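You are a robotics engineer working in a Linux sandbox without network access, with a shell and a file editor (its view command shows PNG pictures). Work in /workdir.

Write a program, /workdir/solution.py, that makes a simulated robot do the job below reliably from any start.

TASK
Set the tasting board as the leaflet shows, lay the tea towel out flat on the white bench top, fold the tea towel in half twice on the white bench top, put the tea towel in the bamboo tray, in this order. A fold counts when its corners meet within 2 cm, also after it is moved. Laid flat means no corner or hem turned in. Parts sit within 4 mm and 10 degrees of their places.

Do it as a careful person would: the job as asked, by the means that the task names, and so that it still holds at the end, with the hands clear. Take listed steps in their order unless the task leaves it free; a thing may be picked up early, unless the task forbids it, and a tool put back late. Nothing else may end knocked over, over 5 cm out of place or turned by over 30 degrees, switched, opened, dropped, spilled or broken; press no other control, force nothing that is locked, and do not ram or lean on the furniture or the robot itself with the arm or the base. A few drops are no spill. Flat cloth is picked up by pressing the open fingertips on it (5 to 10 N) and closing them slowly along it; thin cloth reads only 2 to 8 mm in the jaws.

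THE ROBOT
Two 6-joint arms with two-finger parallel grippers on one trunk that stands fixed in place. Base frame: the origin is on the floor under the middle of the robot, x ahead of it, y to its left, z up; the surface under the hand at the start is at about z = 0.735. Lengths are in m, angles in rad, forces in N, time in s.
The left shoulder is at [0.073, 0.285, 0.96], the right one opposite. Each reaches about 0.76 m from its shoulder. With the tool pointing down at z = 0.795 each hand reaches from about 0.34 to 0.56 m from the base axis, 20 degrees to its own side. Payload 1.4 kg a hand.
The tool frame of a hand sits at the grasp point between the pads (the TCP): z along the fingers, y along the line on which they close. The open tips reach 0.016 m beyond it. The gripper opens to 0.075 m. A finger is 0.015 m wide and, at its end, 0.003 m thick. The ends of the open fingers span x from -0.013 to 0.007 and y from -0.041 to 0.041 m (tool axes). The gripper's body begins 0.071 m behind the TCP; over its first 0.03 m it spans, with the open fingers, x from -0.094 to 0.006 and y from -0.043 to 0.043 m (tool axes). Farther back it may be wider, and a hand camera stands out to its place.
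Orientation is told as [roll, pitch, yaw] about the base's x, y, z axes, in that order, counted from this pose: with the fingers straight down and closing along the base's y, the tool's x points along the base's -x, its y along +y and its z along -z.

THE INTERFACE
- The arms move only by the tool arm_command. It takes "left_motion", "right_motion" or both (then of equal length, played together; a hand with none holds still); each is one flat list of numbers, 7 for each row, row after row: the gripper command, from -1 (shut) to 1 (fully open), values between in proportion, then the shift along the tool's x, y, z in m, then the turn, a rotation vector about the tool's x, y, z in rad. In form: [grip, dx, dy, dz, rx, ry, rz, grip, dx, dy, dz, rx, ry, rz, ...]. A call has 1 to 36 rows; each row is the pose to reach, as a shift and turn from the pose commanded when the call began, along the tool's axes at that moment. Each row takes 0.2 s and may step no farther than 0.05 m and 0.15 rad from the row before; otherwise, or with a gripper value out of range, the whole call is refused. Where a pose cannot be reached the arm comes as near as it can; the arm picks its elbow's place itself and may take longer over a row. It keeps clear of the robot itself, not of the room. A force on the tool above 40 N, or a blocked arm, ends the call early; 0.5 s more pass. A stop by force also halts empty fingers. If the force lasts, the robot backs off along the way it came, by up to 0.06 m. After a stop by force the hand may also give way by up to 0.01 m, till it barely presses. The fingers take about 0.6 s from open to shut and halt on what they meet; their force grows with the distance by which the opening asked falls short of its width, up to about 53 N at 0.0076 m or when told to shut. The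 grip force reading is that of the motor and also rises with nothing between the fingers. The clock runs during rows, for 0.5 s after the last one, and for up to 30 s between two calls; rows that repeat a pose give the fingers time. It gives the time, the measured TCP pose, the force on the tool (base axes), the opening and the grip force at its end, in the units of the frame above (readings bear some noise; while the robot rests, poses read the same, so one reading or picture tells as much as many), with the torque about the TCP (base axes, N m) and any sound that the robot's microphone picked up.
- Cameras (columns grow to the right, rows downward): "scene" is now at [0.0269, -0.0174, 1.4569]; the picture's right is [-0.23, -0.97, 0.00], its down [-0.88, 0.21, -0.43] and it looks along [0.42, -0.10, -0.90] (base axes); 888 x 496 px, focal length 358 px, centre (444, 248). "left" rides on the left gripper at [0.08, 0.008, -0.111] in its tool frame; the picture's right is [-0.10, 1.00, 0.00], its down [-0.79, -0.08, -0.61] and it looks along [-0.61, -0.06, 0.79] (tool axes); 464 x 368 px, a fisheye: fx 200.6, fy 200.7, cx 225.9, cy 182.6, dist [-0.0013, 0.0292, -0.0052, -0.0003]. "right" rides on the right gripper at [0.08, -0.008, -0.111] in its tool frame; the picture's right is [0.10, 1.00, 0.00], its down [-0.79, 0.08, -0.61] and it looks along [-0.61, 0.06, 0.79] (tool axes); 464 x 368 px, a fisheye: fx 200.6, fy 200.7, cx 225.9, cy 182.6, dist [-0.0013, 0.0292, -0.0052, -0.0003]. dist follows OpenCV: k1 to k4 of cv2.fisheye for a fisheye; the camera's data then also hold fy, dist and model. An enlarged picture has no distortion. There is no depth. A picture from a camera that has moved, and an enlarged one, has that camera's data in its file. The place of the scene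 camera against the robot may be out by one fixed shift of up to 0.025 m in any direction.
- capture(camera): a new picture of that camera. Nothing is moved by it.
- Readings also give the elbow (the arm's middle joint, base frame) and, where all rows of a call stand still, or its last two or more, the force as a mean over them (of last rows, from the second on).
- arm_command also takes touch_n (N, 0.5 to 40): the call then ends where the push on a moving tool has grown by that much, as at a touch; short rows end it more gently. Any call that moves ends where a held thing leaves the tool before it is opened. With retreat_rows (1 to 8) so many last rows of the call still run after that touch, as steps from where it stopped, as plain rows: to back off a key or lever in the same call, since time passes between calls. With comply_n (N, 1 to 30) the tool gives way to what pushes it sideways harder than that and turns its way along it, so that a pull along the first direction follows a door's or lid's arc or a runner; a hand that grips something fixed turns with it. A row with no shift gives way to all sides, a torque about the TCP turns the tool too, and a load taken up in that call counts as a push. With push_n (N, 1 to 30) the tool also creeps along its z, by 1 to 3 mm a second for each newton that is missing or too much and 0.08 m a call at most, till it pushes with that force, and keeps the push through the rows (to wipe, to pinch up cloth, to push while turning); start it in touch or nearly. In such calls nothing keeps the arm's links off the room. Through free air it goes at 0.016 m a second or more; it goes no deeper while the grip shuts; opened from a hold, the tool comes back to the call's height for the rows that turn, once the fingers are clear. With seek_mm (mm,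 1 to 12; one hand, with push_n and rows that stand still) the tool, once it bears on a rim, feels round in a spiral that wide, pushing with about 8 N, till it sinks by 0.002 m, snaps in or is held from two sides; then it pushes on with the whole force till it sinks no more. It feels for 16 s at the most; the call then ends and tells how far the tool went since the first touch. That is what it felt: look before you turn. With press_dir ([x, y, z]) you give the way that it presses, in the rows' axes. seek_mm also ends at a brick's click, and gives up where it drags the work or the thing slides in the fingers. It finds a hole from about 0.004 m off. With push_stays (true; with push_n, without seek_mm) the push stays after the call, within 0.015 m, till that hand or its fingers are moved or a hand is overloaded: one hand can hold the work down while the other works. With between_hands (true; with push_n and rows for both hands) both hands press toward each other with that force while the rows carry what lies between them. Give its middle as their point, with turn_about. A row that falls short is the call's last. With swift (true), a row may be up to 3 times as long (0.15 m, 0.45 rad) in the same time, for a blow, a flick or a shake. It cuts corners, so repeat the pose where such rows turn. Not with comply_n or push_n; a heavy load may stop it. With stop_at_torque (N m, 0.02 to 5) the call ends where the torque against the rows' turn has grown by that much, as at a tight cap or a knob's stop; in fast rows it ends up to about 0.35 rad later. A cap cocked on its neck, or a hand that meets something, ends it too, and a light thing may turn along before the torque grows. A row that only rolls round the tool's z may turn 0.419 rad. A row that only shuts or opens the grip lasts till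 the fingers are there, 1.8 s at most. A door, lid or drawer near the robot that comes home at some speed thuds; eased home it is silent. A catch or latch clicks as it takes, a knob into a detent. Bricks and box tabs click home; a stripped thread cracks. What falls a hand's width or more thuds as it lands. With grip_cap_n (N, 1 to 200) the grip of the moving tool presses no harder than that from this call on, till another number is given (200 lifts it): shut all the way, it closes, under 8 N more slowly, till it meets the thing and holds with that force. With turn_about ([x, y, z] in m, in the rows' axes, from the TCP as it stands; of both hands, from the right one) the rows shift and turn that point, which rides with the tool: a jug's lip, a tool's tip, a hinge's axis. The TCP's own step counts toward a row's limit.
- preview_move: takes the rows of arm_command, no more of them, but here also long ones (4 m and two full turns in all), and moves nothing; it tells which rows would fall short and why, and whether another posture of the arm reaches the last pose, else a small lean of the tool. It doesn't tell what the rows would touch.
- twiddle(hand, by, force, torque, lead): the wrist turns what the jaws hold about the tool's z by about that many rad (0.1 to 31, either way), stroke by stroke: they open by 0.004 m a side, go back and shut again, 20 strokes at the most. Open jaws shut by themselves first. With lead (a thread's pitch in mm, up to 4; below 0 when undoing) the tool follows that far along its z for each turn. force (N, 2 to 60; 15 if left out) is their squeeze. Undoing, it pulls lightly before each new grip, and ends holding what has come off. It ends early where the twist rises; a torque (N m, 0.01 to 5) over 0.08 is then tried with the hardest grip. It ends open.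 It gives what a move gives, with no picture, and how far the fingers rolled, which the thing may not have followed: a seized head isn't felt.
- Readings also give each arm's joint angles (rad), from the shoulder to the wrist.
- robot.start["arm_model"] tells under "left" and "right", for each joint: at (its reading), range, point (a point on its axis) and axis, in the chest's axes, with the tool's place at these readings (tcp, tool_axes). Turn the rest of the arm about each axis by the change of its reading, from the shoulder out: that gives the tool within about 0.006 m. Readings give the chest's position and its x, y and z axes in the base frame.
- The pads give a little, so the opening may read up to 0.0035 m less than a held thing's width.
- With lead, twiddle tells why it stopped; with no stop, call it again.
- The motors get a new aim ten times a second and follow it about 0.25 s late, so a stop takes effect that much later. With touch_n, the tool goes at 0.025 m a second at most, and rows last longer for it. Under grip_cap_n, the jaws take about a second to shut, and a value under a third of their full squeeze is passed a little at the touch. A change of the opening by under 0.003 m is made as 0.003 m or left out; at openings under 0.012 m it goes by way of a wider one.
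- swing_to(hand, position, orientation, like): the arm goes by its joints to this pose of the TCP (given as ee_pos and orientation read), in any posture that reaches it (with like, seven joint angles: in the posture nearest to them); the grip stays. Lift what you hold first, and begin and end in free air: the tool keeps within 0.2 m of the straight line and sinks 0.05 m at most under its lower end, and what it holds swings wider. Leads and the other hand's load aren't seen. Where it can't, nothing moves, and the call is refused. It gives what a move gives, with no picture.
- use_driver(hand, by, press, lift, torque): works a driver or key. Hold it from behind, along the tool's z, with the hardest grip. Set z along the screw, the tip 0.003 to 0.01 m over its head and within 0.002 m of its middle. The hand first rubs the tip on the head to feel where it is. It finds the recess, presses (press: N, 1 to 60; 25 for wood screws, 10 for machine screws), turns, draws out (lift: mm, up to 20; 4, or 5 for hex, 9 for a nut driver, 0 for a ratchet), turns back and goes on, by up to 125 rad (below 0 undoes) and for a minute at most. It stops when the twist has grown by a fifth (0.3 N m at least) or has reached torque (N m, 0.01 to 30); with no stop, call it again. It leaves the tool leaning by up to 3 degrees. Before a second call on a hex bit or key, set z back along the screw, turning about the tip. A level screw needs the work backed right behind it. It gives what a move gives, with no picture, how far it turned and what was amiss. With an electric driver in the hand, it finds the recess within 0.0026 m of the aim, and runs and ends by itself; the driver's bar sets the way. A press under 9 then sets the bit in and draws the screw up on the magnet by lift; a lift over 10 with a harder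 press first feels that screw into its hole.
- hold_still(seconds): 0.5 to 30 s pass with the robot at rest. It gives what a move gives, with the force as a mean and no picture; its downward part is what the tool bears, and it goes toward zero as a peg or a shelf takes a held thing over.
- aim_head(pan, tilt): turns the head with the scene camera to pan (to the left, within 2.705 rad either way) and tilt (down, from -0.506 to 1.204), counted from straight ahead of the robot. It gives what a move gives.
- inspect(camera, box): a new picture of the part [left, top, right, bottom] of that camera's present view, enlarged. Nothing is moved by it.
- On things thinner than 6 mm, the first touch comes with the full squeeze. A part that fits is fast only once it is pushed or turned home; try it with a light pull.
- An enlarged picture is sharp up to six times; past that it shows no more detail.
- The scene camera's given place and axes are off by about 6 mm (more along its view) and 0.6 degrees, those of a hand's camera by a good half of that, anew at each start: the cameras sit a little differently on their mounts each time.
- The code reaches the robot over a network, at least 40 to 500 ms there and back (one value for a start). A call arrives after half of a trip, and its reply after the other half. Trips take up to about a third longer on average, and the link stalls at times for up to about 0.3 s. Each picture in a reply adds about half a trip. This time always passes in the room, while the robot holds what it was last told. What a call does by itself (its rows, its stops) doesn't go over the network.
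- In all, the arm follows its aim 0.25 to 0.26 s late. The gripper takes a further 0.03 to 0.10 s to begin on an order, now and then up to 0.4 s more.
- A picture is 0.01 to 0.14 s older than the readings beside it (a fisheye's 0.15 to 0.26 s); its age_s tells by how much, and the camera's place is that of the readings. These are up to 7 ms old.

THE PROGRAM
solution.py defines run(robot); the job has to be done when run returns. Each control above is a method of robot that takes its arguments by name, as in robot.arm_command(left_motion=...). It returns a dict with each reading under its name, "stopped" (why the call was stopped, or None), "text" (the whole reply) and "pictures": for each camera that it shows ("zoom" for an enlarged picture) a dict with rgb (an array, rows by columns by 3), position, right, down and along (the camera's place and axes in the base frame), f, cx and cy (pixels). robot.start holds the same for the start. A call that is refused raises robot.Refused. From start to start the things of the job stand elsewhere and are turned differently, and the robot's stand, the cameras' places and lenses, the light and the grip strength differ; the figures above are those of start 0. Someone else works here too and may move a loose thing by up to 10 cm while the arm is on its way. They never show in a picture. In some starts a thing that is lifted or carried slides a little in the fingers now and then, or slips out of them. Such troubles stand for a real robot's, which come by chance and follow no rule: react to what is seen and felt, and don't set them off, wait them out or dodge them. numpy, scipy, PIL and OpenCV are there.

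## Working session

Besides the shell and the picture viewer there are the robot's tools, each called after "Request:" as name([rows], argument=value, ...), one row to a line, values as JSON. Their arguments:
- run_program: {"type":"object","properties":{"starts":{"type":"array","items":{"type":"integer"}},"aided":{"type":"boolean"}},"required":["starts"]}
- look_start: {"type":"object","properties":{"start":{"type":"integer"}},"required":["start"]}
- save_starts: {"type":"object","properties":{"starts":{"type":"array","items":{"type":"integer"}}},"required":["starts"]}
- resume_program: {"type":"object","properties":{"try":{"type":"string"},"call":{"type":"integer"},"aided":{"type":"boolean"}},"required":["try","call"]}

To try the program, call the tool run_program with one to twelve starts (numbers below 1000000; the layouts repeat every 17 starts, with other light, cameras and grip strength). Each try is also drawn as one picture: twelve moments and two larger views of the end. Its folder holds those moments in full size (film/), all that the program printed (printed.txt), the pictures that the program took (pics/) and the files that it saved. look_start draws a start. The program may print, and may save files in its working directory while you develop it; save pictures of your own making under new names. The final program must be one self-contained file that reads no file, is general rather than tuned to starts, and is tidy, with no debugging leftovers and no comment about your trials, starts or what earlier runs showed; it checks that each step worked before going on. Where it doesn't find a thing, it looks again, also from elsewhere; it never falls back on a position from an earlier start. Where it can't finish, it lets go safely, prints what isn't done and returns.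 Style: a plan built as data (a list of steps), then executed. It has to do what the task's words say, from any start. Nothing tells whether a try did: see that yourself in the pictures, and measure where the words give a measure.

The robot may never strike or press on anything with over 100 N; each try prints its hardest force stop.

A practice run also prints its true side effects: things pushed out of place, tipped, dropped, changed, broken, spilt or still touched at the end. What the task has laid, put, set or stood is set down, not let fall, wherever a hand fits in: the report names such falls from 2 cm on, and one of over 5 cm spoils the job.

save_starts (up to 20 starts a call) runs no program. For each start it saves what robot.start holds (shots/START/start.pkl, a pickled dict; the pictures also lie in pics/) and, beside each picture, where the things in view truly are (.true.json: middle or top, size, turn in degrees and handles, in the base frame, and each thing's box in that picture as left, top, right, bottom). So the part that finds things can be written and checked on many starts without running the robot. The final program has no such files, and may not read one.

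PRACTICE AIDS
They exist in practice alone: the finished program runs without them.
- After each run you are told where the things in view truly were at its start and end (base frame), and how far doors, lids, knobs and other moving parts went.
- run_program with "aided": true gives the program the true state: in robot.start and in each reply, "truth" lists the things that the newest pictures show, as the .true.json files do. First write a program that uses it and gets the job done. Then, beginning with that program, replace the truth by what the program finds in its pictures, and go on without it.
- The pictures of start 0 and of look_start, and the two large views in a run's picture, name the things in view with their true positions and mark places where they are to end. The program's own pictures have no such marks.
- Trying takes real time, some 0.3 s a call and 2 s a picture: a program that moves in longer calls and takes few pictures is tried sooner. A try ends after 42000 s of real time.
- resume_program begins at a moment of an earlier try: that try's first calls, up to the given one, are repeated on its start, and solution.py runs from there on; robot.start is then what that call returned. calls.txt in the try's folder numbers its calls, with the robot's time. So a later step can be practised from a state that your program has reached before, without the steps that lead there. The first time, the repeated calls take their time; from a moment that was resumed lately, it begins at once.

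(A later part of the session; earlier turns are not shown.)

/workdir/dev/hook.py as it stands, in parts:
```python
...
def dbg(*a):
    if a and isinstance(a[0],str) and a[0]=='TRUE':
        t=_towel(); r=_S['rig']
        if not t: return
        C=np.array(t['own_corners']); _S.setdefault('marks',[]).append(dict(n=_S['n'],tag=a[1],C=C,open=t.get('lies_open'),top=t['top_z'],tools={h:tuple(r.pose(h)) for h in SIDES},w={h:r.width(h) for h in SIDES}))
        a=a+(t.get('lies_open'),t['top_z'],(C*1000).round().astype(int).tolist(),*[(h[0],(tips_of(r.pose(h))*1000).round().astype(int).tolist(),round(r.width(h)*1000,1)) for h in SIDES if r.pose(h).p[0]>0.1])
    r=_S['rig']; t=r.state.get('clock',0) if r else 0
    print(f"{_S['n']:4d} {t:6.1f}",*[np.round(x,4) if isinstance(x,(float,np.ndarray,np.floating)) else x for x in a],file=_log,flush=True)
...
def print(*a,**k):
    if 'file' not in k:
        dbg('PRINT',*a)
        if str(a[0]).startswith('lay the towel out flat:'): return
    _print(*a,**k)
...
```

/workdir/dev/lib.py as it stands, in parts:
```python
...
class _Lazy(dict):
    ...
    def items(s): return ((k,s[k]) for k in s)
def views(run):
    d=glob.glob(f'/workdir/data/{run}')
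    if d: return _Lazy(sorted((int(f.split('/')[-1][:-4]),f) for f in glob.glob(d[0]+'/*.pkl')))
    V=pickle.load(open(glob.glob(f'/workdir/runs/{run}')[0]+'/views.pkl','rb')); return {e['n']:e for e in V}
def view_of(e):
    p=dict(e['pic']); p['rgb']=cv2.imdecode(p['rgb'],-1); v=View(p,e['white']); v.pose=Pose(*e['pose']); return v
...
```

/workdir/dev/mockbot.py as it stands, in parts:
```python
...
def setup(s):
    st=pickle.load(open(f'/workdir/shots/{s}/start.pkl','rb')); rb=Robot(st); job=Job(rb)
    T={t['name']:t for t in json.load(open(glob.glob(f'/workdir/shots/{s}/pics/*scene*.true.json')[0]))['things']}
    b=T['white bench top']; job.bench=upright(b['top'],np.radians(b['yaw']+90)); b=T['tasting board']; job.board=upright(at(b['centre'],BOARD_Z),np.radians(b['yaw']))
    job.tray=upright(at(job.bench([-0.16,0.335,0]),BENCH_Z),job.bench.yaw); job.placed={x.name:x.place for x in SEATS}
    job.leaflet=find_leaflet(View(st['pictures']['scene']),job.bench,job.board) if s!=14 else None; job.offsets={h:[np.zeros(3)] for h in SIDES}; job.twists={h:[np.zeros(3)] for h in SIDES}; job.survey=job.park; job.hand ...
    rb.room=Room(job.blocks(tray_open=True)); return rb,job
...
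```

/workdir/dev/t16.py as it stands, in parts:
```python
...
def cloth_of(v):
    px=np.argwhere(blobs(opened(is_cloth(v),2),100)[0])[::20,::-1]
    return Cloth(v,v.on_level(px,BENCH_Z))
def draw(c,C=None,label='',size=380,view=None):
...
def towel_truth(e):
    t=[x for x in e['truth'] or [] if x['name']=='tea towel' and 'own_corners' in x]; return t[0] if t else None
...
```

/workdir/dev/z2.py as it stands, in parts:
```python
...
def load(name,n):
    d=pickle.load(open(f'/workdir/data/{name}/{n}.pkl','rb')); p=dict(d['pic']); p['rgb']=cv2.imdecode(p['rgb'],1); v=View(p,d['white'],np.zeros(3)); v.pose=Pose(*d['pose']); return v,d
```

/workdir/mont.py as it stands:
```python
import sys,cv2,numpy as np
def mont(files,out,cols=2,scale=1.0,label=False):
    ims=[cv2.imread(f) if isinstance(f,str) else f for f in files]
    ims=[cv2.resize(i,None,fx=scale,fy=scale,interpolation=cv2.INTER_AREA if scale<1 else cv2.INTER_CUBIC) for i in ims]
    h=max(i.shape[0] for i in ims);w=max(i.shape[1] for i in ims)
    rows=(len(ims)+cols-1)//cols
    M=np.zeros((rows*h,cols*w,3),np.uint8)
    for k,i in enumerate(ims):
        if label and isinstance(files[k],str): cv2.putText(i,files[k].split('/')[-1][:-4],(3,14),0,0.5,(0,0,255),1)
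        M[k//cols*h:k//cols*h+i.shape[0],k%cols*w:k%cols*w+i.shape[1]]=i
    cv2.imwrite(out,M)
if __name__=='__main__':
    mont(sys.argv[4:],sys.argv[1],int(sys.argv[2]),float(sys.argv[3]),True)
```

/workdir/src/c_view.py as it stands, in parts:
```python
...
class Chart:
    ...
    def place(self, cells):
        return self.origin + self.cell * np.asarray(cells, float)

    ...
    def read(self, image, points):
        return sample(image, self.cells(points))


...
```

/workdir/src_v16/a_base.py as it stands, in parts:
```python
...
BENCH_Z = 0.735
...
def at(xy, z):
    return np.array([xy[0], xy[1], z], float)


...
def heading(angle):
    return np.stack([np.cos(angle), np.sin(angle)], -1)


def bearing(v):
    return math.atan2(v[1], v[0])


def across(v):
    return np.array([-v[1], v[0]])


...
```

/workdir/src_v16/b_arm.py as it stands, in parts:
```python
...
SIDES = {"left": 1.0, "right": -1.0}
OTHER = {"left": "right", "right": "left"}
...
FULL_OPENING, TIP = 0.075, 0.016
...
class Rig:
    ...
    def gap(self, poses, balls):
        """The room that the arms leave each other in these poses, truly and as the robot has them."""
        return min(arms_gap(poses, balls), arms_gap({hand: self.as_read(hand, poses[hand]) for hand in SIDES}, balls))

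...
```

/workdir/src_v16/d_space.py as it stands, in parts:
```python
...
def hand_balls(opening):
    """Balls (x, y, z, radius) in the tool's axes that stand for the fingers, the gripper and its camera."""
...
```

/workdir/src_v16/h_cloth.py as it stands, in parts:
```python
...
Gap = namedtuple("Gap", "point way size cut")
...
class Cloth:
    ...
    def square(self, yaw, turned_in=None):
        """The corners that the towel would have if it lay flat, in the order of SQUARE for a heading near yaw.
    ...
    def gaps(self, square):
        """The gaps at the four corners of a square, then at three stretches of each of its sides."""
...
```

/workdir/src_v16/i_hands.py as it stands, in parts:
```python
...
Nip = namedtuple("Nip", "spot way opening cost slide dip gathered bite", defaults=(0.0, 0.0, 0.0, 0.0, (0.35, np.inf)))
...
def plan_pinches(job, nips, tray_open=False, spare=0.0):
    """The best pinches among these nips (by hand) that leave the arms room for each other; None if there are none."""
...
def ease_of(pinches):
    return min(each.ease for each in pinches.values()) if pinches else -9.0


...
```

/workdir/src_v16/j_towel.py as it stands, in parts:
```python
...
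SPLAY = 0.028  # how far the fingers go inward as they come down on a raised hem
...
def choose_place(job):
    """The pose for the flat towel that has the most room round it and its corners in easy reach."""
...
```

```bash
cd /workdir/dev; cat > m10.py <<'E'
import sys,re,glob,numpy as np,collections
c=collections.Counter()
for d in sorted(sum((glob.glob('/workdir/runs/'+a+'*') for a in sys.argv[1:]),[])):
    cur=None
    for l in open(d+'/dbg.txt'):
        w=l.split()
        if len(w)<3 or not w[0].isdigit(): continue
        if w[2]=='GAPS':
            G=[list(map(int,x[1:].split(','))) for x in w[8:12]]
            if cur:
                s=(cur['k']-4)//3; c['RFLN'[s],cur['did']]+=1
                print(d[-12:-9],d[-3:],cur['n'],'RFLN'[s],(cur['k']-4)%3,cur['did'],'prev',cur['prev'],cur['G'][s],G[s] if cur['did'] else '','%ds'%(float(w[1])-cur['t']),end=' | ' if sum(c.values())%2 else '\n'); cur=None
        elif w[2]=='MEND' and int(w[3])>=4: cur=dict(k=int(w[3]),n=w[0],t=float(w[1]),did=0,prev=0,G=G)
        elif cur and w[2]=='PREVIEW': cur['prev']+=1
        elif cur and w[2]=='TRUE' and w[3]=='pulled': cur['did']=1
print(); print(sorted(c.items()))
E
python3 m10.py 072 | cut -c1-200; python3 m10.py 064 | tail -1
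```

```text
072 262 408 R 2 1 prev 1 [2, 6, 15] [1, 0, 1] 38s | 072 262 427 N 0 0 prev 0 [11, 7, 6]  0s
072 262 1803 N 1 0 prev 0 [18, 29, 28]  0s | 072 262 1806 N 2 0 prev 0 [19, 29, 29]  0s
072 262 1809 N 0 0 prev 0 [18, 29, 29]  0s | 072 262 1950 N 2 0 prev 0 [11, 24, 36]  0s
072 262 1953 N 1 0 prev 0 [11, 24, 36]  0s | 072 263 744 R 0 1 prev 1 [15, 1, 0] [8, 0, 0] 41s
072 263 1645 N 1 0 prev 0 [32, 37, 28]  0s | 072 263 1648 N 0 0 prev 0 [31, 37, 28]  0s
072 263 1651 N 2 0 prev 0 [32, 38, 28]  0s | 072 263 1688 N 2 0 prev 0 [33, 36, 21]  0s
072 263 1800 N 0 0 prev 0 [36, 35, 10]  0s | 072 263 1803 N 1 0 prev 0 [36, 35, 10]  0s
072 263 1840 N 0 0 prev 0 [29, 35, 11]  0s | 072 264 1439 F 0 0 prev 0 [30, 21, 19]  0s
072 264 1442 F 1 0 prev 0 [30, 21, 19]  0s | 072 264 1445 F 2 0 prev 0 [30, 21, 19]  0s
072 264 1448 L 0 1 prev 1 [11, 4, 1] [5, 1, 1] 35s | 072 264 1508 F 1 0 prev 0 [28, 16, 11]  0s
072 264 1511 F 2 1 prev 1 [28, 16, 11] [23, 7, 1] 32s | 072 264 1530 F 0 0 prev 0 [23, 7, 1]  0s
072 264 1533 R 2 0 prev 0 [5, 12, 12]  0s | 072 264 1536 R 1 1 prev 1 [5, 12, 12] [0, 1, 2] 32s
072 264 2388 F 2 0 prev 0 [19, 17, 23]  0s | 072 264 2391 L 2 1 prev 1 [20, 9, 21] [20, 11, 22] 34s
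072 264 2410 L 0 1 prev 1 [20, 11, 22] [7, 0, 23] 32s | 072 264 2429 F 0 0 prev 0 [24, 17, 18]  0s
072 264 2432 F 2 0 prev 0 [24, 17, 18]  0s | 072 264 2435 F 1 0 prev 0 [24, 17, 18]  0s
072 264 2474 F 0 0 prev 0 [17, 5, 3]  0s | 072 264 2585 N 0 0 prev 0 [13, 9, 4]  0s
072 265 677 N 2 0 prev 0 [0, 0, 15]  0s | 072 266 1249 F 0 0 prev 0 [37, 19, 12]  0s
072 266 1252 F 1 0 prev 0 [37, 19, 12]  0s | 072 266 1255 R 2 1 prev 1 [1, 4, 12] [1, 0, 6] 36s
072 266 1274 L 0 1 prev 1 [13, 0, 0] [13, 0, 0] 32s | 072 266 1293 F 2 0 prev 0 [42, 24, 12]  0s
072 266 1445 N 2 1 prev 1 [16, 16, 16] [12, 11, 11] 32s | 072 266 1466 N 0 1 prev 1 [12, 11, 11] [9, 9, 13] 35s
072 266 1528 N 2 1 prev 1 [10, 10, 12] [9, 9, 8] 34s | 072 267 633 F 0 0 prev 0 [24, 9, 2]  0s
072 267 906 N 2 0 prev 6 [2, 12, 16]  0s | 072 267 1634 N 0 1 prev 1 [14, 0, 0] [7, 0, 0] 47s
072 267 1829 N 2 1 prev 1 [12, 12, 13] [3, 1, 0] 39s | 072 267 1849 F 0 0 prev 0 [15, 13, 11]  0s
072 267 1852 F 1 0 prev 0 [15, 13, 11]  0s | 072 267 1887 N 1 1 prev 1 [12, 13, 16] [10, 10, 16] 48s
072 268 486 F 0 1 prev 1 [14, 2, 0] [9, 2, 0] 36s | 072 268 640 N 0 0 prev 0 [16, 2, 0]  0s
072 268 725 N 0 1 prev 1 [18, 8, 1] [10, 3, 0] 38s | 072 268 893 N 0 1 prev 1 [20, 19, 15] [20, 17, 8] 36s
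072 268 914 N 1 0 prev 0 [20, 17, 8]  0s | 072 268 1056 N 2 0 prev 12 [10, 20, 20]  0s
072 268 1059 N 1 0 prev 1 [9, 20, 20]  78s | 072 269 488 N 2 0 prev 0 [0, 5, 26]  0s
072 269 525 N 2 1 prev 1 [0, 3, 22] [0, 5, 20] 34s | 072 269 582 N 2 0 prev 0 [0, 3, 13]  0s
072 270 1828 N 2 0 prev 0 [27, 27, 28]  0s | 072 270 1831 N 0 0 prev 0 [27, 27, 28]  0s
072 270 1834 N 1 0 prev 0 [27, 27, 28]  0s | 072 270 1871 N 2 0 prev 0 [17, 18, 22]  0s
072 270 1874 N 1 0 prev 0 [17, 18, 22]  0s | 072 270 1877 N 0 0 prev 0 [17, 18, 22]  0s
072 270 1967 N 0 1 prev 1 [18, 16, 16] [15, 16, 18] 35s | 072 270 1988 N 2 0 prev 0 [15, 16, 18]  0s
072 270 1991 N 1 0 prev 0 [15, 16, 18]  0s | 072 271 1997 N 1 0 prev 0 [20, 22, 21]  0s
072 271 2000 N 2 0 prev 0 [20, 22, 21]  0s | 072 271 2003 N 0 0 prev 0 [20, 22, 21]  0s
072 271 2299 N 1 0 prev 0 [21, 27, 23]  0s | 072 271 2302 N 2 0 prev 0 [21, 27, 23]  0s
072 271 2305 N 0 0 prev 0 [21, 28, 23]  0s | 072 272 517 N 1 0 prev 0 [17, 21, 11]  0s
072 272 520 N 0 1 prev 1 [17, 21, 11] [14, 16, 4] 44s | 072 272 543 N 1 0 prev 0 [14, 16, 4]  0s
072 272 624 N 0 0 prev 0 [34, 29, 4]  0s | 072 272 627 N 1 1 prev 1 [34, 29, 4] [1, 0, 0] 36s
072 272 796 N 1 1 prev 1 [19, 22, 20] [25, 29, 22] 33s | 072 272 817 N 0 0 prev 0 [25, 29, 22]  0s
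072 272 820 N 2 0 prev 1 [25, 29, 22]  35s | 072 272 875 N 0 1 prev 1 [19, 22, 20] [15, 16, 17] 42s
072 272 898 N 2 1 prev 1 [15, 16, 17] [16, 14, 13] 36s | 072 272 919 N 1 0 prev 12 [16, 14, 13]  0s
072 272 922 N 2 1 prev 1 [16, 14, 13] [18, 17, 9] 38s | 072 272 1231 N 2 1 prev 1 [17, 17, 18] [21, 17, 12] 36s
072 272 1252 N 0 1 prev 1 [21, 17, 12] [19, 17, 13] 41s | 072 272 1275 N 1 0 prev 0 [19, 17, 13]  0s
072 272 1278 N 2 1 prev 1 [19, 17, 13] [23, 18, 12] 37s | 072 272 1433 N 0 0 prev 0 [27, 23, 4]  0s
072 272 1436 N 1 1 prev 1 [27, 23, 4] [18, 14, 0] 36s | 072 272 1457 N 0 1 prev 1 [18, 14, 0] [14, 12, 0] 42s
072 272 1480 N 1 0 prev 12 [14, 12, 0]  0s | 072 272 2351 F 2 0 prev 0 [5, 21, 21]  0s
072 272 2354 F 1 0 prev 0 [4, 21, 21]  0s | 072 273 1092 N 0 0 prev 0 [18, 9, 7]  0s
072 273 1195 N 0 0 prev 0 [18, 9, 2]  0s | 072 273 1347 N 2 0 prev 3 [5, 12, 20]  0s
072 273 1350 N 1 1 prev 1 [5, 12, 20] [1, 6, 10] 52s | 072 273 2144 F 0 0 prev 0 [19, 8, 10]  0s
072 273 2147 L 0 1 prev 1 [14, 9, 2] [2, 0, 0] 39s | 
[(('F', 0), 19), (('F', 1), 2), (('L', 1), 5), (('N', 0), 48), (('N', 1), 22), (('R', 0), 1), (('R', 1), 4)]
[(('F', 0), 37), (('F', 1), 5), (('L', 1), 6), (('N', 0), 77), (('N', 1), 50), (('R', 1), 6)]
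```

```bash
cd /workdir/dev; cat lib.py t16.py mockbot.py; cat raw.py; ls -t | head -20
```

```text
import glob as _g
def dbg(*a): print('   #',*[np.round(x,4) if isinstance(x,(float,np.ndarray,np.floating)) else x for x in a])
for _f in sorted(_g.glob('/workdir/src/*.py')):
    exec(compile(open(_f).read(),_f,'exec'))
import pickle,sys,glob
sys.path.insert(0,'/workdir')
from mont import mont
np.set_printoptions(precision=4,suppress=True,linewidth=170)
def bgr(v): return np.clip(v.rgb[...,::-1]*200,0,255).astype(np.uint8).copy()
def dots(im,uv,c=(0,0,255),r=1):
    for p in np.asarray(uv).reshape(-1,2):
        if np.all(np.abs(p)<5000): cv2.circle(im,(int(round(p[0]*16)),int(round(p[1]*16))),int(r*16),c,-1,cv2.LINE_AA,4)
    return im
def tr(e,name): return [t for t in e['truth'] if t['name']==name and 'centre' in t]
class _Lazy(dict):
    def __getitem__(s,k): return pickle.load(open(dict.__getitem__(s,k),'rb'))
    def items(s): return ((k,s[k]) for k in s)
def views(run):
    d=glob.glob(f'/workdir/data/{run}')
    if d: return _Lazy(sorted((int(f.split('/')[-1][:-4]),f) for f in glob.glob(d[0]+'/*.pkl')))
    V=pickle.load(open(glob.glob(f'/workdir/runs/{run}')[0]+'/views.pkl','rb')); return {e['n']:e for e in V}
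def view_of(e):
    p=dict(e['pic']); p['rgb']=cv2.imdecode(p['rgb'],-1); v=View(p,e['white']); v.pose=Pose(*e['pose']); return v
def calls(name):
    f=open(f'/workdir/data/{name}/calls.pks','rb'); C={}
    while True:
        try: c=pickle.load(f); C[c['n']]=c
        except Exception: return C
from lib import *
def cloth_of(v):
    px=np.argwhere(blobs(opened(is_cloth(v),2),100)[0])[::20,::-1]
    return Cloth(v,v.on_level(px,BENCH_Z))
def draw(c,C=None,label='',size=380,view=None):
    im=np.clip(c.chart.draw(view,view.rgb)[...,::-1]*250,0,255).astype(np.uint8); n=im.shape[0]; k=size/n
    im=np.ascontiguousarray(cv2.resize(im,(size,size),interpolation=cv2.INTER_AREA if k<1 else cv2.INTER_LINEAR).transpose(1,0,2)[::-1,::-1])
    px=lambda p:(size-1-c.chart.cells(p)*k)[...,::-1]
    for q in c.corners():
        u=px(q.point).astype(int); col=(0,0,255) if q.trust>0.4 else (255,0,0)
        cv2.circle(im,tuple(u.tolist()),2,col,-1)
        if q.trust>0.08: cv2.putText(im,f'{q.trust*100:.0f}',(int(u[0])+4,int(u[1])-4),0,.45,col,1)
    if C is not None:
        for i,u in enumerate(px(np.array(C)).astype(int)): cv2.putText(im,'abcd'[i],(int(u[0])-4,int(u[1])+4),0,.5,(0,200,255),2)
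    cv2.putText(im,label,(3,14),0,.45,(0,0,0),1); return im,px
def towel_truth(e):
    t=[x for x in e['truth'] or [] if x['name']=='tea towel' and 'own_corners' in x]; return t[0] if t else None
if __name__=='__main__':
    ims=[]
    for run in ['010_start2','010_start5','010_start16']:
        V=views(run); L=[int(l.split()[0]) for l in open(f'/workdir/runs/{run}/dbg.txt') if 'TRUE look' in l]
        for k in L[:2]:
            v=view_of(V[k]); ims.append(draw(cloth_of(v),towel_truth(V[k])['own_corners'],f'{run} {k}',310,v)[0])
    for d in sorted(glob.glob('/workdir/runs/008_*')):
        L=pickle.load(open(d+'/log.pkl','rb')); w=L and View(L[0]['pic']).white
        for e in L[1:]:
            if e['cam']!='scene' and 'zoom' not in e['cam']: continue
            v=View(e['pic'],w)
            if is_cloth(v).mean()>0.15 and not is_cloth(v)[:,0].any():
                ims.append(draw(cloth_of(v),towel_truth(e)['own_corners'],d[-7:],310,v)[0]); break
    mont(ims,'../pics/a.png',5,1)
class Robot:
    class Refused(Exception): pass
    def __init__(s,st):
        s.start={k:v for k,v in st.items() if k!='pictures'}; s.st=dict(s.start); s.worst=9; s.rows=0; s.gap=1; s.room=None; s.clear=1
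        s.P={h:Rig(s).reading(h) for h in SIDES}
    def preview_move(s,**k): return dict(text='')
    def hold_still(s,**k): return dict(s.st,stopped=None,text='')
    def arm_command(s,**k):
        rows={}; where=[f.name for f in __import__('traceback').extract_stack() if f.name not in('move','play','call','_c','arm_command','trial','<module>','push_on','haul')][-2:]
        for h in SIDES:
            if h+'_motion' not in k: continue
            R=np.reshape(k[h+'_motion'],(-1,7)); assert len(R)<=36; P0=s.P[h]; last=P0; rows[h]=[]
            for r in R:
                P=P0@Pose(r[1:4],rot(r[4:])); m=3 if k.get('swift') else 1; assert norm(P.p-last.p)<0.0501*m and norm(rotvec(last.R.T@P.R))<0.1501*m; last=P; A=P; P=P.shifted(UP*max(BENCH_Z+0.001-tips_of(P)[2],0)); rows[h].append(A)
                w=min(slack(h,P),body_gap(h,A)/0.015)
                if w<s.worst: s.worst=w; s.swhere=(h[0],P.p.round(2).tolist(),*where)
                if s.room:
                    B=hand_balls(max((r[0]+1)/2*.075,0.002)); g=s.room.gap(P,B)
                    if g<s.clear: s.clear=g; s.where=(h[0],P.p.round(2).tolist(),int(np.argmin([Room([b]).gap(P,B) for b in s.room.blocks])),*where)
            s.P[h]=A; s.st[h+'_ee_pos']=P.p; s.st[h+'_orientation']=Rotation.from_matrix(P.R@TOOL_DOWN).as_euler('xyz'); s.st[h+'_gripper_width']=max((r[0]+1)/2*.075,0.004)
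            s.st[h+"_contact_force"]=[0,0,0]; s.st[h+'_joint angles']=np.insert(joints_for(h,P),2,0)
        s.rows+=len(R)
        if k.get('swift') and 0: h='left'; print('swift',[round(float(norm(b.p-a.p)),3) for a,b in zip(rows[h],rows[h][1:])],[round(float(P.R[2,2]),2) for P in rows[h]])
        for i in range(0,len(R),2):
            g=arms_gap({h:rows[h][i] if h in rows else s.P[h] for h in SIDES},hand_balls(0.02))
            if g<s.gap: s.gap=g; s.gwhere=where+[np.round([rows[h][i].p if h in rows else s.P[h].p for h in SIDES],2).tolist(),[round((rows[h][i] if h in rows else s.P[h]).R[2,2],2) for h in SIDES]]
        return dict(s.st,stopped=None,text='')
def synth(poly):
    mid=np.mean(poly,0); pic=dict(position=[*mid,1.5],right=[0,-1,0],down=[-1,0,0],along=[0,0,-1],f=900,cx=300,cy=300,rgb=np.full((600,600,3),200,np.uint8))
    v=View(pic,np.full(3,200.)); cv2.fillPoly(pic['rgb'],[np.round(v.project(lifted(poly,BENCH_Z))).astype(np.int32)],(70,140,138)); return Cloth(View(pic,np.full(3,200.)),lifted(poly,BENCH_Z))
def setup(s):
    st=pickle.load(open(f'/workdir/shots/{s}/start.pkl','rb')); rb=Robot(st); job=Job(rb)
    T={t['name']:t for t in json.load(open(glob.glob(f'/workdir/shots/{s}/pics/*scene*.true.json')[0]))['things']}
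    b=T['white bench top']; job.bench=upright(b['top'],np.radians(b['yaw']+90)); b=T['tasting board']; job.board=upright(at(b['centre'],BOARD_Z),np.radians(b['yaw']))
    job.tray=upright(at(job.bench([-0.16,0.335,0]),BENCH_Z),job.bench.yaw); job.placed={x.name:x.place for x in SEATS}
    job.leaflet=find_leaflet(View(st['pictures']['scene']),job.bench,job.board) if s!=14 else None; job.offsets={h:[np.zeros(3)] for h in SIDES}; job.twists={h:[np.zeros(3)] for h in SIDES}; job.survey=job.park; job.hand_view=lambda h:None
    rb.room=Room(job.blocks(tray_open=True)); return rb,job
lib.sight_cloth=lib.sight_close=lambda *a:None
def trial(name,rb,f,*a):
    rb.worst,rb.gap,rb.clear,rb.rows=9,1,1,0; t=time.time()
    try: f(*a); r=''
    except Trouble as x: r=str(x)
    bad=[f'slack {rb.worst:.2f} {rb.swhere}']*int(rb.worst<-0.1) if rb.worst<9 else []
    if rb.clear<0.002: bad.append(f'clear {rb.clear*1e3:.0f} {rb.where}')
    if rb.gap<0: bad.append(f'gap {rb.gap*1e3:.0f} {rb.gwhere}')
    print(name+('['+' '.join(bad+[r]).replace("'",'')+']' if bad or r else ''),end=' ')
_hang=lib.hang_up
def _h(job,c,p):
    t,a=_hang(job,c,p); return t,0.25
lib.hang_up=_h
lib.wind_up=lambda *a:np.zeros(6); lib.JOINT_DRAG=lib.JOINT_DRAG*0.001
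from lib import *
# raw.py cols width run:n,n   pictures cropped to the towel, true corners as small dots
ims=[]; W=int(sys.argv[2])
for a in sys.argv[3:]:
    run,ns=a.split(':'); V=views(run+'*')
    for n in ns.split(','):
        k=min(V,key=lambda k:abs(k-int(n))); e=V[k]; v=view_of(e); im=np.clip(v.rgb[...,::-1]*300,0,255).astype(np.uint8)
        px=np.argwhere((blobs(opened(is_cloth(v),2),50) or [np.ones(im.shape[:2],bool)])[0]); lo,hi=px.min(0),px.max(0); c=(lo+hi)/2; r=(hi-lo).max()/2+12; s=W/2/r
        M=np.array([[s,0,W/2-s*c[1]],[0,s,W/2-s*c[0]]]); im=cv2.warpAffine(im,M,(W,W),flags=cv2.INTER_CUBIC)
        t=[x for x in e['truth'] or [] if x['name']=='tea towel' and 'own_corners' in x]
        if t:
            for i,p in enumerate(v.project(t[0]['own_corners'])):
                p=M@[*p,1]
                if np.abs(p).max()<3000: cv2.circle(im,(int(p[0]),int(p[1])),2,(0,0,255),-1); cv2.putText(im,'ABCD'[i],(int(p[0])+4,int(p[1])-4),0,.45,(0,0,255),1)
        cv2.putText(im,f"{run} {k} {e['cam']}",(3,14),0,.55,(0,0,255),1); ims.append(im)
mont(ims,'../pics/a.png',int(sys.argv[1]),1)
m10.py
m9.py
tb.py
variants.py
x7.py
zv.py
z9.py
z8.py
z7.py
e2.py
z6.py
e1.py
z5.py
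z4.py
z3.py
z2.py
z1.py
y8.py
y7.py
y6.py
```

```bash
cd /workdir/dev; python3 raw.py 4 380 072_start262:1803,1950 072_start263:1645,1800 072_start270:1828,1967 072_start271:1997,2299 072_start272:624,796,1231 072_start268:1056
```

```text
(no output)
```

View /workdir/pics/a.png

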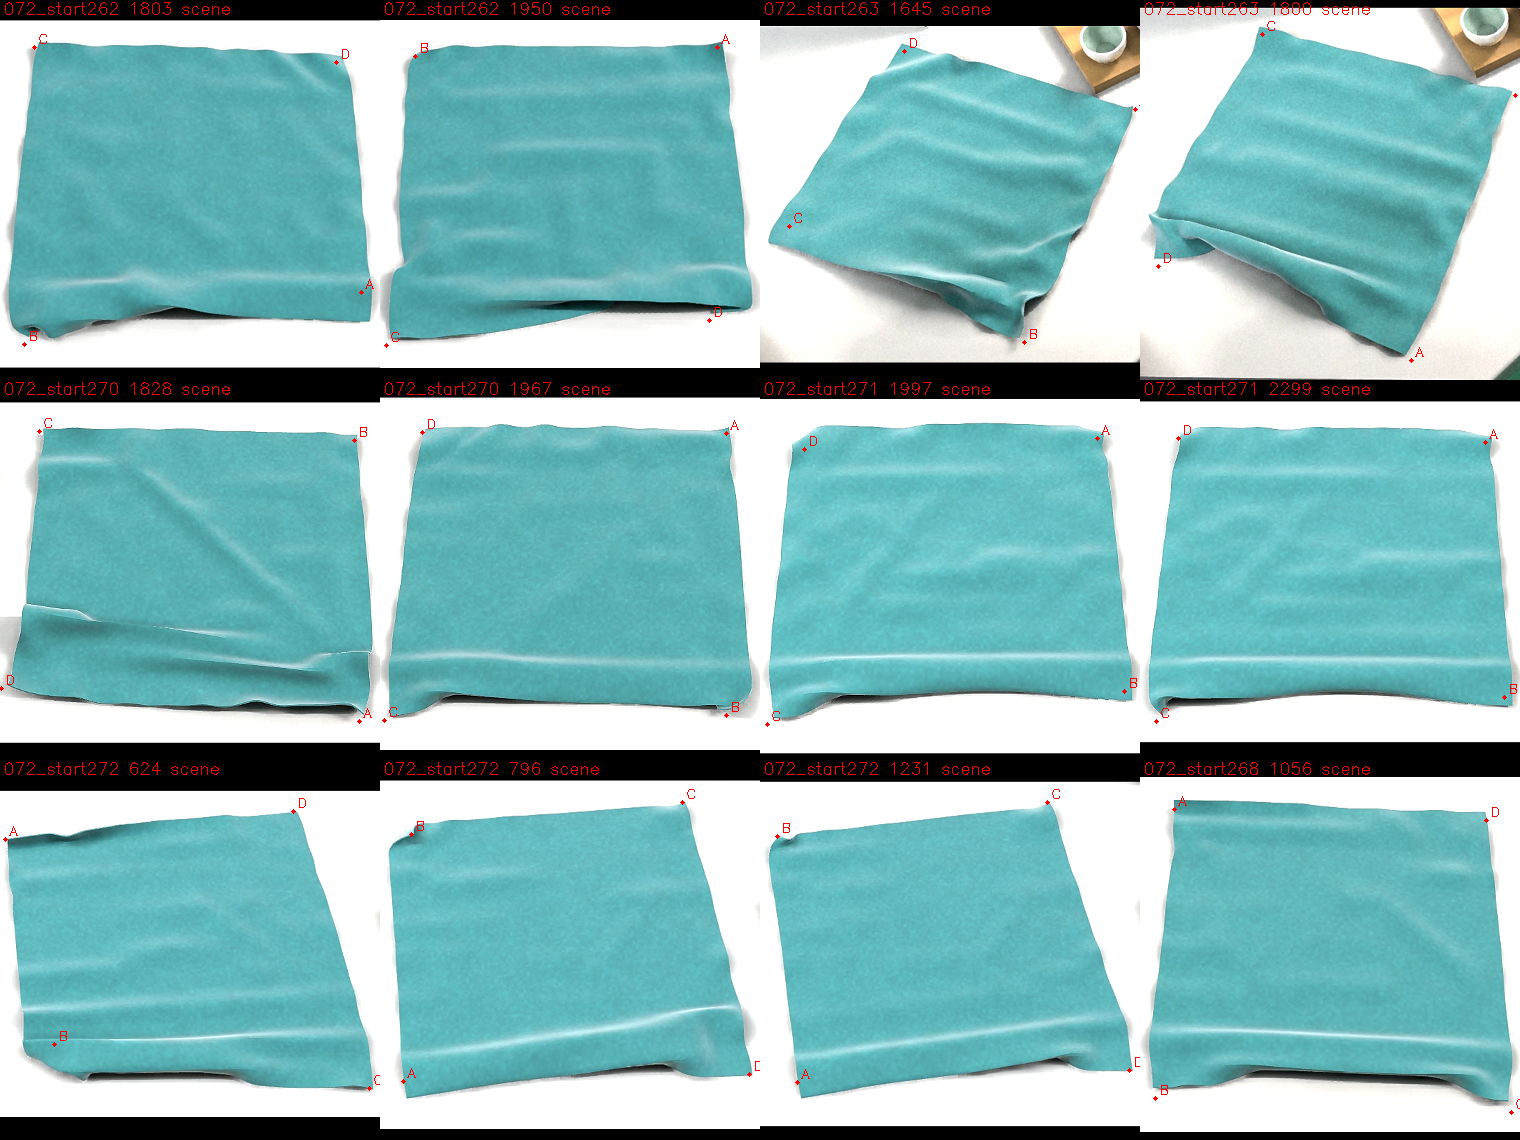

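```bash
cd /workdir/dev; cat > m11.py <<'E'
from mock import *
import re
lib.dbg=lambda *a:None
# the skipped / done pulls of a batch, with their real towels
CASES=[]
for d in sorted(glob.glob('/workdir/runs/072*')):
    s=int(d[-3:]); Vw=views(d.split('/')[-1]); L=[l.split() for l in open(d+'/dbg.txt')]; seen=set()
    for i,w in enumerate(L):
        if len(w)>3 and w[2]=='MEND' and int(w[3])>=4:
            e=Vw[int(w[0])]; c=cloth_of(view_of(e)); did=len(L[i+1])>2 and L[i+1][2]=='PREVIEW'
            rb,job=setup(s%17); job.place=choose_place(job); g=c.gaps(c.square(job.place.yaw))[int(w[3])]
            CASES.append(dict(s=s,n=int(w[0]),k=int(w[3]),did=did,gap=tuple(g),eye=c.eye,mid=c.middle,place=tuple(job.place)))
pickle.dump(CASES,open('pulls.pkl','wb'))
for c in CASES[::3]: print(c['s'],c['n'],c['k'],c['did'],c['gap'][0],c['mid'],c['place'][0])
E
time python3 m11.py
```

```text
Traceback (most recent call last):
  File "/workdir/dev/m11.py", line 11, in <module>
    rb,job=setup(s%17); job.place=choose_place(job); g=c.gaps(c.square(job.place.yaw))[int(w[3])]
                                  ~~~~~~~~~~~~^^^^^
  File "/workdir/src/j_towel.py", line 47, in choose_place
    raise Undone("there is no room for the flat towel where both hands reach it")
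lib.Undone: there is no room for the flat towel where both hands reach it

real	0m5.237s
user	0m5.374s
sys	0m0.080s
```

```bash
cd /workdir/dev; sed -i "s/    s=int(d\[-3:\]); Vw/    s=int(d[-3:])\n    if s==263: continue\n    Vw/" m11.py; time python3 m11.py
cat > m12.py <<'E'
from mock import *
lib.dbg=lambda *a:None
C=pickle.load(open('pulls.pkl','rb')); J={}
import collections; cnt=collections.Counter()
for c in C:
    if c['s'] not in J: J[c['s']]=setup(c['s']%17)[1]
    job=J[c['s']]; gap=Gap(*c['gap']); e=c['eye']; p=at(gap.point-gap.size*gap.way,BENCH_Z); crest=(p+(e-p)*0.012/(e[2]-BENCH_Z))[:2]
    half = ((gap.point - crest) @ gap.way + SPLAY - 0.012) / 2
    pull = [Nip(crest + (half - SPLAY) * gap.way, across(gap.way), FULL_OPENING)]
    pin = [Nip(gap.point - 0.26 * gap.way, heading(bearing(across(gap.way)) + angle), FULL_OPENING, 0.3 * abs(angle)) for angle in (-0.8, -0.4, 0.0, 0.4, 0.8)]
    E=lambda n,**k:ease_of(plan_pinches(job,n,**k))
    r=[(E({h:pull}),E({OTHER[h]:pin}),E({h:pull,OTHER[h]:pin},spare=half)) for h in SIDES]
    print(c['s'],c['n'],'RFLN'[(c['k']-4)//3],(c['k']-4)%3,int(c['did']),gap.point.round(2),'%.3f'%half,*['%.1f %.1f %.1f |'%x for x in r])
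E
time python3 m12.py | awk 'NR%2==0'
```

```text
262 408 6 True [ 0.4632 -0.1987] [ 0.3982 -0.0443] [ 0.44  -0.065  0.735]
262 1806 15 False [ 0.2805 -0.1218] [ 0.4417 -0.0507] [ 0.44  -0.065  0.735]
262 1953 14 False [ 0.2861 -0.0503] [ 0.4434 -0.0499] [ 0.44  -0.065  0.735]
264 1445 9 False [0.5807 0.0487] [ 0.4736 -0.0944] [ 0.42  -0.05   0.735]
264 1511 9 True [0.5747 0.0452] [ 0.4699 -0.0923] [ 0.42  -0.05   0.735]
264 1536 5 True [ 0.551  -0.2199] [ 0.479  -0.0842] [ 0.42  -0.05   0.735]
264 2410 10 True [0.503  0.1178] [ 0.4128 -0.0358] [ 0.42  -0.05   0.735]
264 2435 8 False [ 0.5689 -0.029 ] [ 0.4133 -0.0296] [ 0.42  -0.05   0.735]
265 677 15 False [0.2764 0.0086] [0.4268 0.0805] [0.41  0.07  0.735]
266 1255 6 True [ 0.5118 -0.1294] [0.4322 0.0258] [0.45  0.025 0.735]
266 1445 15 True [ 0.312  -0.0508] [0.4644 0.0273] [0.45  0.025 0.735]
267 633 7 False [ 0.565  -0.1154] [ 0.4062 -0.0453] [ 0.41  -0.05   0.735]
267 1829 15 True [ 0.3056 -0.1498] [ 0.4481 -0.0562] [ 0.41  -0.05   0.735]
267 1887 14 True [ 0.2903 -0.0802] [ 0.4404 -0.0576] [ 0.41  -0.05   0.735]
268 725 13 True [0.3245 0.03  ] [ 0.4767 -0.0417] [ 0.46  -0.065  0.735]
268 1056 15 True [ 0.3293 -0.1113] [ 0.4853 -0.0398] [ 0.46  -0.065  0.735]
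269 525 15 True [ 0.3033 -0.0731] [ 0.4593 -0.0076] [ 0.43  -0.005  0.735]
270 1831 13 False [0.254  0.0874] [0.4128 0.0096] [0.42  0.01  0.735]
270 1874 14 False [0.2528 0.0151] [0.4094 0.0114] [0.42  0.01  0.735]
270 1988 15 False [ 0.2947 -0.0738] [ 0.4495 -0.0006] [0.42  0.01  0.735]
271 2000 15 False [ 0.3017 -0.0793] [ 0.4552 -0.003 ] [ 0.43  -0.005  0.735]
271 2302 15 False [ 0.2911 -0.0791] [ 0.4485 -0.0071] [ 0.43  -0.005  0.735]
272 520 13 True [ 0.2831 -0.032 ] [ 0.4433 -0.0919] [ 0.41  -0.095  0.735]
272 627 14 True [ 0.2935 -0.1184] [ 0.4496 -0.1051] [ 0.41  -0.095  0.735]
272 820 15 True [ 0.2974 -0.1891] [ 0.4463 -0.1021] [ 0.41  -0.095  0.735]
272 919 14 True [ 0.2922 -0.108 ] [ 0.4439 -0.096 ] [ 0.41  -0.095  0.735]
272 1252 13 True [ 0.2769 -0.0428] [ 0.4398 -0.0964] [ 0.41  -0.095  0.735]
272 1433 13 False [ 0.2862 -0.0382] [ 0.4492 -0.101 ] [ 0.41  -0.095  0.735]
272 1480 14 True [ 0.2854 -0.1094] [ 0.4353 -0.0993] [ 0.41  -0.095  0.735]
273 1092 13 False [ 0.2411 -0.0233] [ 0.4042 -0.081 ] [ 0.41  -0.065  0.735]
273 1350 14 True [ 0.2877 -0.0801] [ 0.4396 -0.0755] [ 0.41  -0.065  0.735]
262 427 N 0 0 [0.25 0.02] 0.012 0.3 0.9 -9.0 | 0.3 0.9 -9.0 |
262 1806 N 2 0 [ 0.28 -0.12] 0.020 0.9 0.9 -9.0 | 0.9 0.6 -9.0 |
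262 1950 N 2 0 [ 0.29 -0.13] 0.024 0.9 0.9 -9.0 | 0.9 0.6 -9.0 |
264 1439 F 0 0 [ 0.65 -0.08] 0.027 -9.0 1.0 -9.0 | -9.0 0.5 -9.0 |
264 1445 F 2 0 [0.58 0.05] 0.021 0.8 1.0 -0.1 | 0.8 0.8 -9.0 |
264 1508 F 1 0 [ 0.61 -0.02] 0.020 -9.0 1.0 -9.0 | 0.9 0.7 -9.0 |
264 1530 F 0 0 [ 0.65 -0.09] 0.024 -9.0 1.0 -9.0 | -9.0 0.5 -9.0 |
264 1536 R 1 1 [ 0.55 -0.22] 0.017 -9.0 0.8 -9.0 | 0.8 0.9 0.8 |
264 2391 L 2 1 [0.36 0.11] 0.019 0.9 0.9 0.8 | 0.9 0.9 -9.0 |
264 2429 F 0 0 [ 0.57 -0.1 ] 0.024 0.7 0.9 -9.0 | 0.9 0.9 -9.0 |
264 2435 F 1 0 [ 0.57 -0.03] 0.021 0.8 0.9 -9.0 | 0.9 0.9 -9.0 |
264 2585 N 0 0 [0.29 0.02] 0.012 0.9 0.8 -0.1 | 0.9 0.8 -9.0 |
266 1249 F 0 0 [ 0.59 -0.06] 0.030 0.8 0.9 -9.0 | 0.9 0.9 -9.0 |
266 1255 R 2 1 [ 0.51 -0.13] 0.015 0.6 0.6 -9.0 | 0.9 0.8 0.8 |
266 1293 F 2 0 [0.59 0.09] 0.018 0.9 0.9 -9.0 | 0.2 0.9 -9.0 |
266 1466 N 0 1 [0.31 0.1 ] 0.012 0.9 0.6 0.5 | 0.9 0.9 0.3 |
267 633 F 0 0 [ 0.56 -0.12] 0.024 -0.1 0.9 -9.0 | 0.9 0.9 -9.0 |
267 1634 N 0 1 [ 0.29 -0.01] 0.013 0.9 0.8 -0.2 | 0.9 0.8 -9.0 |
267 1849 F 0 0 [ 0.6  -0.11] 0.020 -9.0 1.0 -9.0 | 0.8 0.8 -9.0 |
267 1887 N 1 1 [ 0.29 -0.08] 0.012 0.9 0.9 0.6 | 0.9 0.7 -9.0 |
268 640 N 0 0 [0.32 0.04] 0.013 0.9 0.7 0.5 | 0.9 0.8 0.6 |
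268 893 N 0 1 [0.32 0.04] 0.015 0.9 0.7 0.6 | 0.9 0.8 0.5 |
268 1056 N 2 1 [ 0.33 -0.11] 0.015 0.9 0.9 0.6 | 0.9 -0.5 -0.5 |
269 488 N 2 0 [ 0.29 -0.06] 0.019 0.9 0.9 -9.0 | 0.9 0.7 -9.0 |
269 582 N 2 0 [ 0.3  -0.09] 0.012 0.9 0.9 -9.0 | 0.9 0.6 0.2 |
270 1831 N 0 0 [0.25 0.09] 0.020 0.9 0.8 -9.0 | 0.9 0.9 -9.0 |
270 1871 N 2 0 [ 0.25 -0.06] 0.017 0.8 0.9 -9.0 | 0.9 0.8 -9.0 |
270 1877 N 0 0 [0.26 0.09] 0.015 0.9 0.7 -9.0 | 0.9 0.9 -9.0 |
270 1988 N 2 0 [ 0.29 -0.07] 0.015 0.9 0.9 -9.0 | 0.9 0.7 -9.0 |
271 1997 N 1 0 [ 0.3 -0. ] 0.017 0.9 0.8 -0.2 | 0.9 0.8 -0.2 |
271 2003 N 0 0 [0.3  0.07] 0.016 0.9 0.7 -9.0 | 0.9 0.9 -9.0 |
271 2302 N 2 0 [ 0.29 -0.08] 0.017 0.9 0.9 -9.0 | 0.9 0.7 -9.0 |
272 517 N 1 0 [ 0.29 -0.11] 0.016 0.9 0.9 -9.0 | 0.9 0.7 0.0 |
272 543 N 1 0 [ 0.29 -0.1 ] 0.014 0.9 0.9 0.6 | 0.9 0.7 -9.0 |
272 627 N 1 1 [ 0.29 -0.12] 0.020 0.9 0.9 -9.0 | 0.9 0.6 0.6 |
272 817 N 0 0 [ 0.28 -0.04] 0.018 0.9 0.8 -9.0 | 0.9 0.8 -9.0 |
272 875 N 0 1 [ 0.29 -0.03] 0.015 0.9 0.8 -0.0 | 0.9 0.8 -9.0 |
272 919 N 1 1 [ 0.29 -0.11] 0.013 0.9 0.9 0.6 | 0.9 0.6 -9.0 |
272 1231 N 2 1 [ 0.3  -0.19] 0.015 -9.0 1.0 -9.0 | 1.0 -0.0 -0.0 |
272 1275 N 1 0 [ 0.29 -0.11] 0.015 0.9 0.9 -9.0 | 0.9 0.6 -9.0 |
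272 1433 N 0 0 [ 0.29 -0.04] 0.019 0.9 0.8 -9.0 | 0.9 0.8 -9.0 |
272 1457 N 0 1 [ 0.29 -0.04] 0.015 0.9 0.8 0.0 | 0.9 0.8 -9.0 |
272 2351 F 2 0 [ 0.55 -0.01] 0.022 0.8 0.9 -9.0 | 0.9 0.9 -9.0 |
273 1092 N 0 0 [ 0.24 -0.02] 0.015 -9.0 0.9 -9.0 | -9.0 0.9 -9.0 |
273 1347 N 2 1 [ 0.29 -0.16] 0.016 0.7 0.9 0.3 | 0.9 0.4 -9.0 |
273 2144 F 0 0 [ 0.57 -0.11] 0.021 -0.3 0.9 -9.0 | 0.9 0.8 -9.0 |
real	0m59.442s
user	0m59.520s
sys	0m0.304s

real	0m14.203s
user	0m14.336s
sys	0m0.074s
```

```bash
cd /workdir/dev; cat > m13.py <<'E'
from mock import *
lib.dbg=lambda *a:None
C=pickle.load(open('pulls.pkl','rb')); J={}
from multiprocessing import Pool
def f(c):
    if c['s'] not in J: J[c['s']]=setup(c['s']%17)[1]
    job=J[c['s']]; gap=Gap(*c['gap']); e=c['eye']; p=at(gap.point-gap.size*gap.way,BENCH_Z); crest=(p+(e-p)*0.012/(e[2]-BENCH_Z))[:2]
    half = ((gap.point - crest) @ gap.way + SPLAY - 0.012) / 2
    hem=across(gap.way)
    pull = [Nip(crest + (half - SPLAY) * gap.way, hem, FULL_OPENING)]
    out=''; ok=[]
    for asides,angles in (((0,),(-0.8,-0.4,0,0.4,0.8)),((-0.06,0,0.06),(-0.6,0,0.6)),((-0.09,-0.045,0,0.045,0.09),(-0.6,0,0.6))):
        pin = [Nip(spot, heading(bearing(hem) + angle), FULL_OPENING, 0.2 * abs(angle)+2*abs(aside)) for aside in asides for spot in [gap.point - 0.26 * gap.way+aside*hem] if abs((spot-c['mid'])@hem)<0.1 for angle in angles]
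        P=max((plan_pinches(job,{h:pull,OTHER[h]:pin},spare=half) for h in SIDES),key=ease_of); ok.append(bool(P))
        if P:
            a,b=P.values(); out+=' | %s e%.1f aside %3d lean %.1f %.1f gap %2d'%(list(P)[0][0],ease_of(P),1e3*(b.nip.spot-a.nip.spot)@hem,math.acos(-a.tool.R[2,2]),math.acos(-b.tool.R[2,2]),1e3*(job.rig.gap({h:x.tool for h,x in P.items()},hand_balls(0.05))-half))
        else: out+=' | '+' '*36
    return ok,'%d %4d %s%d'%(c['s'],c['n'],'RFLN'[(c['k']-4)//3],(c['k']-4)%3)+out
R=Pool(8).map(f,[c for c in C if c['k']>=13 or 7<=c['k']<=9])
for ok,t in R[::3]: print(t)
print(np.mean([ok for ok,t in R],0))
E
nproc; time python3 m13.py
```

```text
2
262  427 N0 |                                      | l e0.3 aside  59 lean 0.0 0.3 gap  5 | l e0.3 aside  89 lean 0.0 0.3 gap 23
262 1809 N0 |                                      | l e0.7 aside  59 lean 0.3 0.4 gap 19 | l e0.6 aside  89 lean 0.1 0.4 gap 25
264 1439 F0 |                                      |                                      |                                     
264 1508 F1 |                                      |                                      |                                     
264 2388 F2 |                                      |                                      |                                     
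264 2435 F1 |                                      |                                      |                                     
265  677 N2 |                                      |                                      | r e0.6 aside -90 lean 0.1 0.4 gap 21
266 1293 F2 |                                      |                                      |                                     
266 1528 N2 |                                      | r e0.6 aside -59 lean 0.4 0.5 gap 28 | r e0.6 aside -89 lean 0.3 0.5 gap 34
267 1634 N0 | l e-0.2 aside   0 lean 0.0 0.6 gap  8 | l e0.6 aside  60 lean 0.3 0.5 gap  5 | l e0.6 aside  90 lean 0.3 0.5 gap 25
267 1852 F1 |                                      |                                      |                                     
268  640 N0 | r e0.6 aside   0 lean 0.5 0.6 gap  7 | l e0.6 aside  59 lean 0.5 0.5 gap 36 | l e0.6 aside  89 lean 0.3 0.5 gap 30
268  914 N1 | l e0.7 aside   0 lean 0.5 0.6 gap 15 | l e0.6 aside  60 lean 0.4 0.5 gap 26 | l e0.7 aside  45 lean 0.5 0.4 gap 29
269  488 N2 |                                      | r e0.5 aside -59 lean 0.4 0.6 gap 13 | r e0.6 aside -89 lean 0.3 0.5 gap 19
270 1828 N2 |                                      |                                      | r e0.6 aside -89 lean 0.0 0.4 gap 10
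270 1871 N2 |                                      |                                      | r e0.6 aside -89 lean 0.0 0.4 gap 15
270 1967 N0 | l e0.7 aside  -1 lean 0.4 0.6 gap  6 | l e0.7 aside  58 lean 0.3 0.5 gap 17 | l e0.6 aside  88 lean 0.1 0.5 gap 27
271 1997 N1 | r e-0.2 aside   0 lean 0.5 0.7 gap 12 | r e0.6 aside -59 lean 0.4 0.5 gap 22 | r e0.6 aside -89 lean 0.3 0.4 gap 24
271 2299 N1 |                                      | l e0.4 aside  60 lean 0.4 0.5 gap 21 | l e0.6 aside  90 lean 0.3 0.4 gap 23
272  517 N1 | r e0.0 aside   2 lean 0.4 0.6 gap 13 | l e0.7 aside  62 lean 0.0 0.4 gap 18 | l e0.7 aside  92 lean 0.0 0.3 gap 23
272  624 N0 |                                      | l e0.1 aside  61 lean 0.0 0.5 gap 16 | l e0.1 aside  91 lean 0.0 0.4 gap 30
272  817 N0 |                                      | l e0.1 aside  61 lean 0.0 0.5 gap 26 | l e0.6 aside  91 lean 0.3 0.4 gap 11
272  898 N2 | r e-0.1 aside   3 lean 0.4 0.8 gap  7 | r e0.5 aside -56 lean 0.4 0.7 gap 25 | r e0.5 aside -86 lean 0.1 0.6 gap 33
272 1231 N2 | r e0.1 aside   3 lean 0.4 0.8 gap  7 | r e0.5 aside -56 lean 0.4 0.7 gap 24 | r e0.5 aside -86 lean 0.1 0.6 gap 33
272 1278 N2 | r e0.2 aside   3 lean 0.4 0.8 gap 11 | r e0.5 aside -56 lean 0.3 0.7 gap 19 | r e0.5 aside -86 lean 0.1 0.6 gap 37
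272 1457 N0 | l e0.0 aside   1 lean 0.0 0.6 gap  7 | l e0.0 aside  61 lean 0.0 0.4 gap 27 | l e0.6 aside  91 lean 0.3 0.4 gap 16
272 2354 F1 |                                      |                                      |                                     
273 1347 N2 | l e0.3 aside   2 lean 0.0 0.5 gap  8 | r e0.4 aside -57 lean 0.3 0.6 gap 20 | r e0.5 aside -87 lean 0.1 0.6 gap 27
[0.4524 0.7143 0.75  ]
real	0m18.634s
user	0m34.828s
sys	0m0.255s
```

```bash
cd /workdir/dev; cat > m14.py <<'E'
from t16 import *
import re,ast
# corner lays of a run between two times, with the chosen pinches
ims=[]
for a in sys.argv[3:]:
    run,t0,t1=a.split(':'); Vw=views(run); L=open(f'/workdir/runs/{run}/dbg.txt').read().split('\n')
    for i,l in enumerate(L):
        w=l.split()
        if len(w)>3 and w[2]=='pair' and float(t0)<=float(w[1])<=float(t1):
            e=Vw[int(w[0])]; v=view_of(e); t=towel_truth(e); im,px=draw(cloth_of(v),t['own_corners'],f"{run[-3:]} n{w[0]} {t['lies_open']} m{float(w[3]):.2f}",int(sys.argv[2]),v)
            for h,x,y in re.findall(r"\('(l|r)\w+', \[([-\d.]+), ([-\d.]+)\]",l): cv2.circle(im,tuple(px(np.array([float(x),float(y)])).astype(int).tolist()),9,(255,255,255),2)
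            ims.append(im)
mont(ims,'../pics/a.png',int(sys.argv[1]),1)
E
python3 m14.py 7 270 072_start270:1788:2700 072_start272:2022:2800
```

```text
(no output)
```

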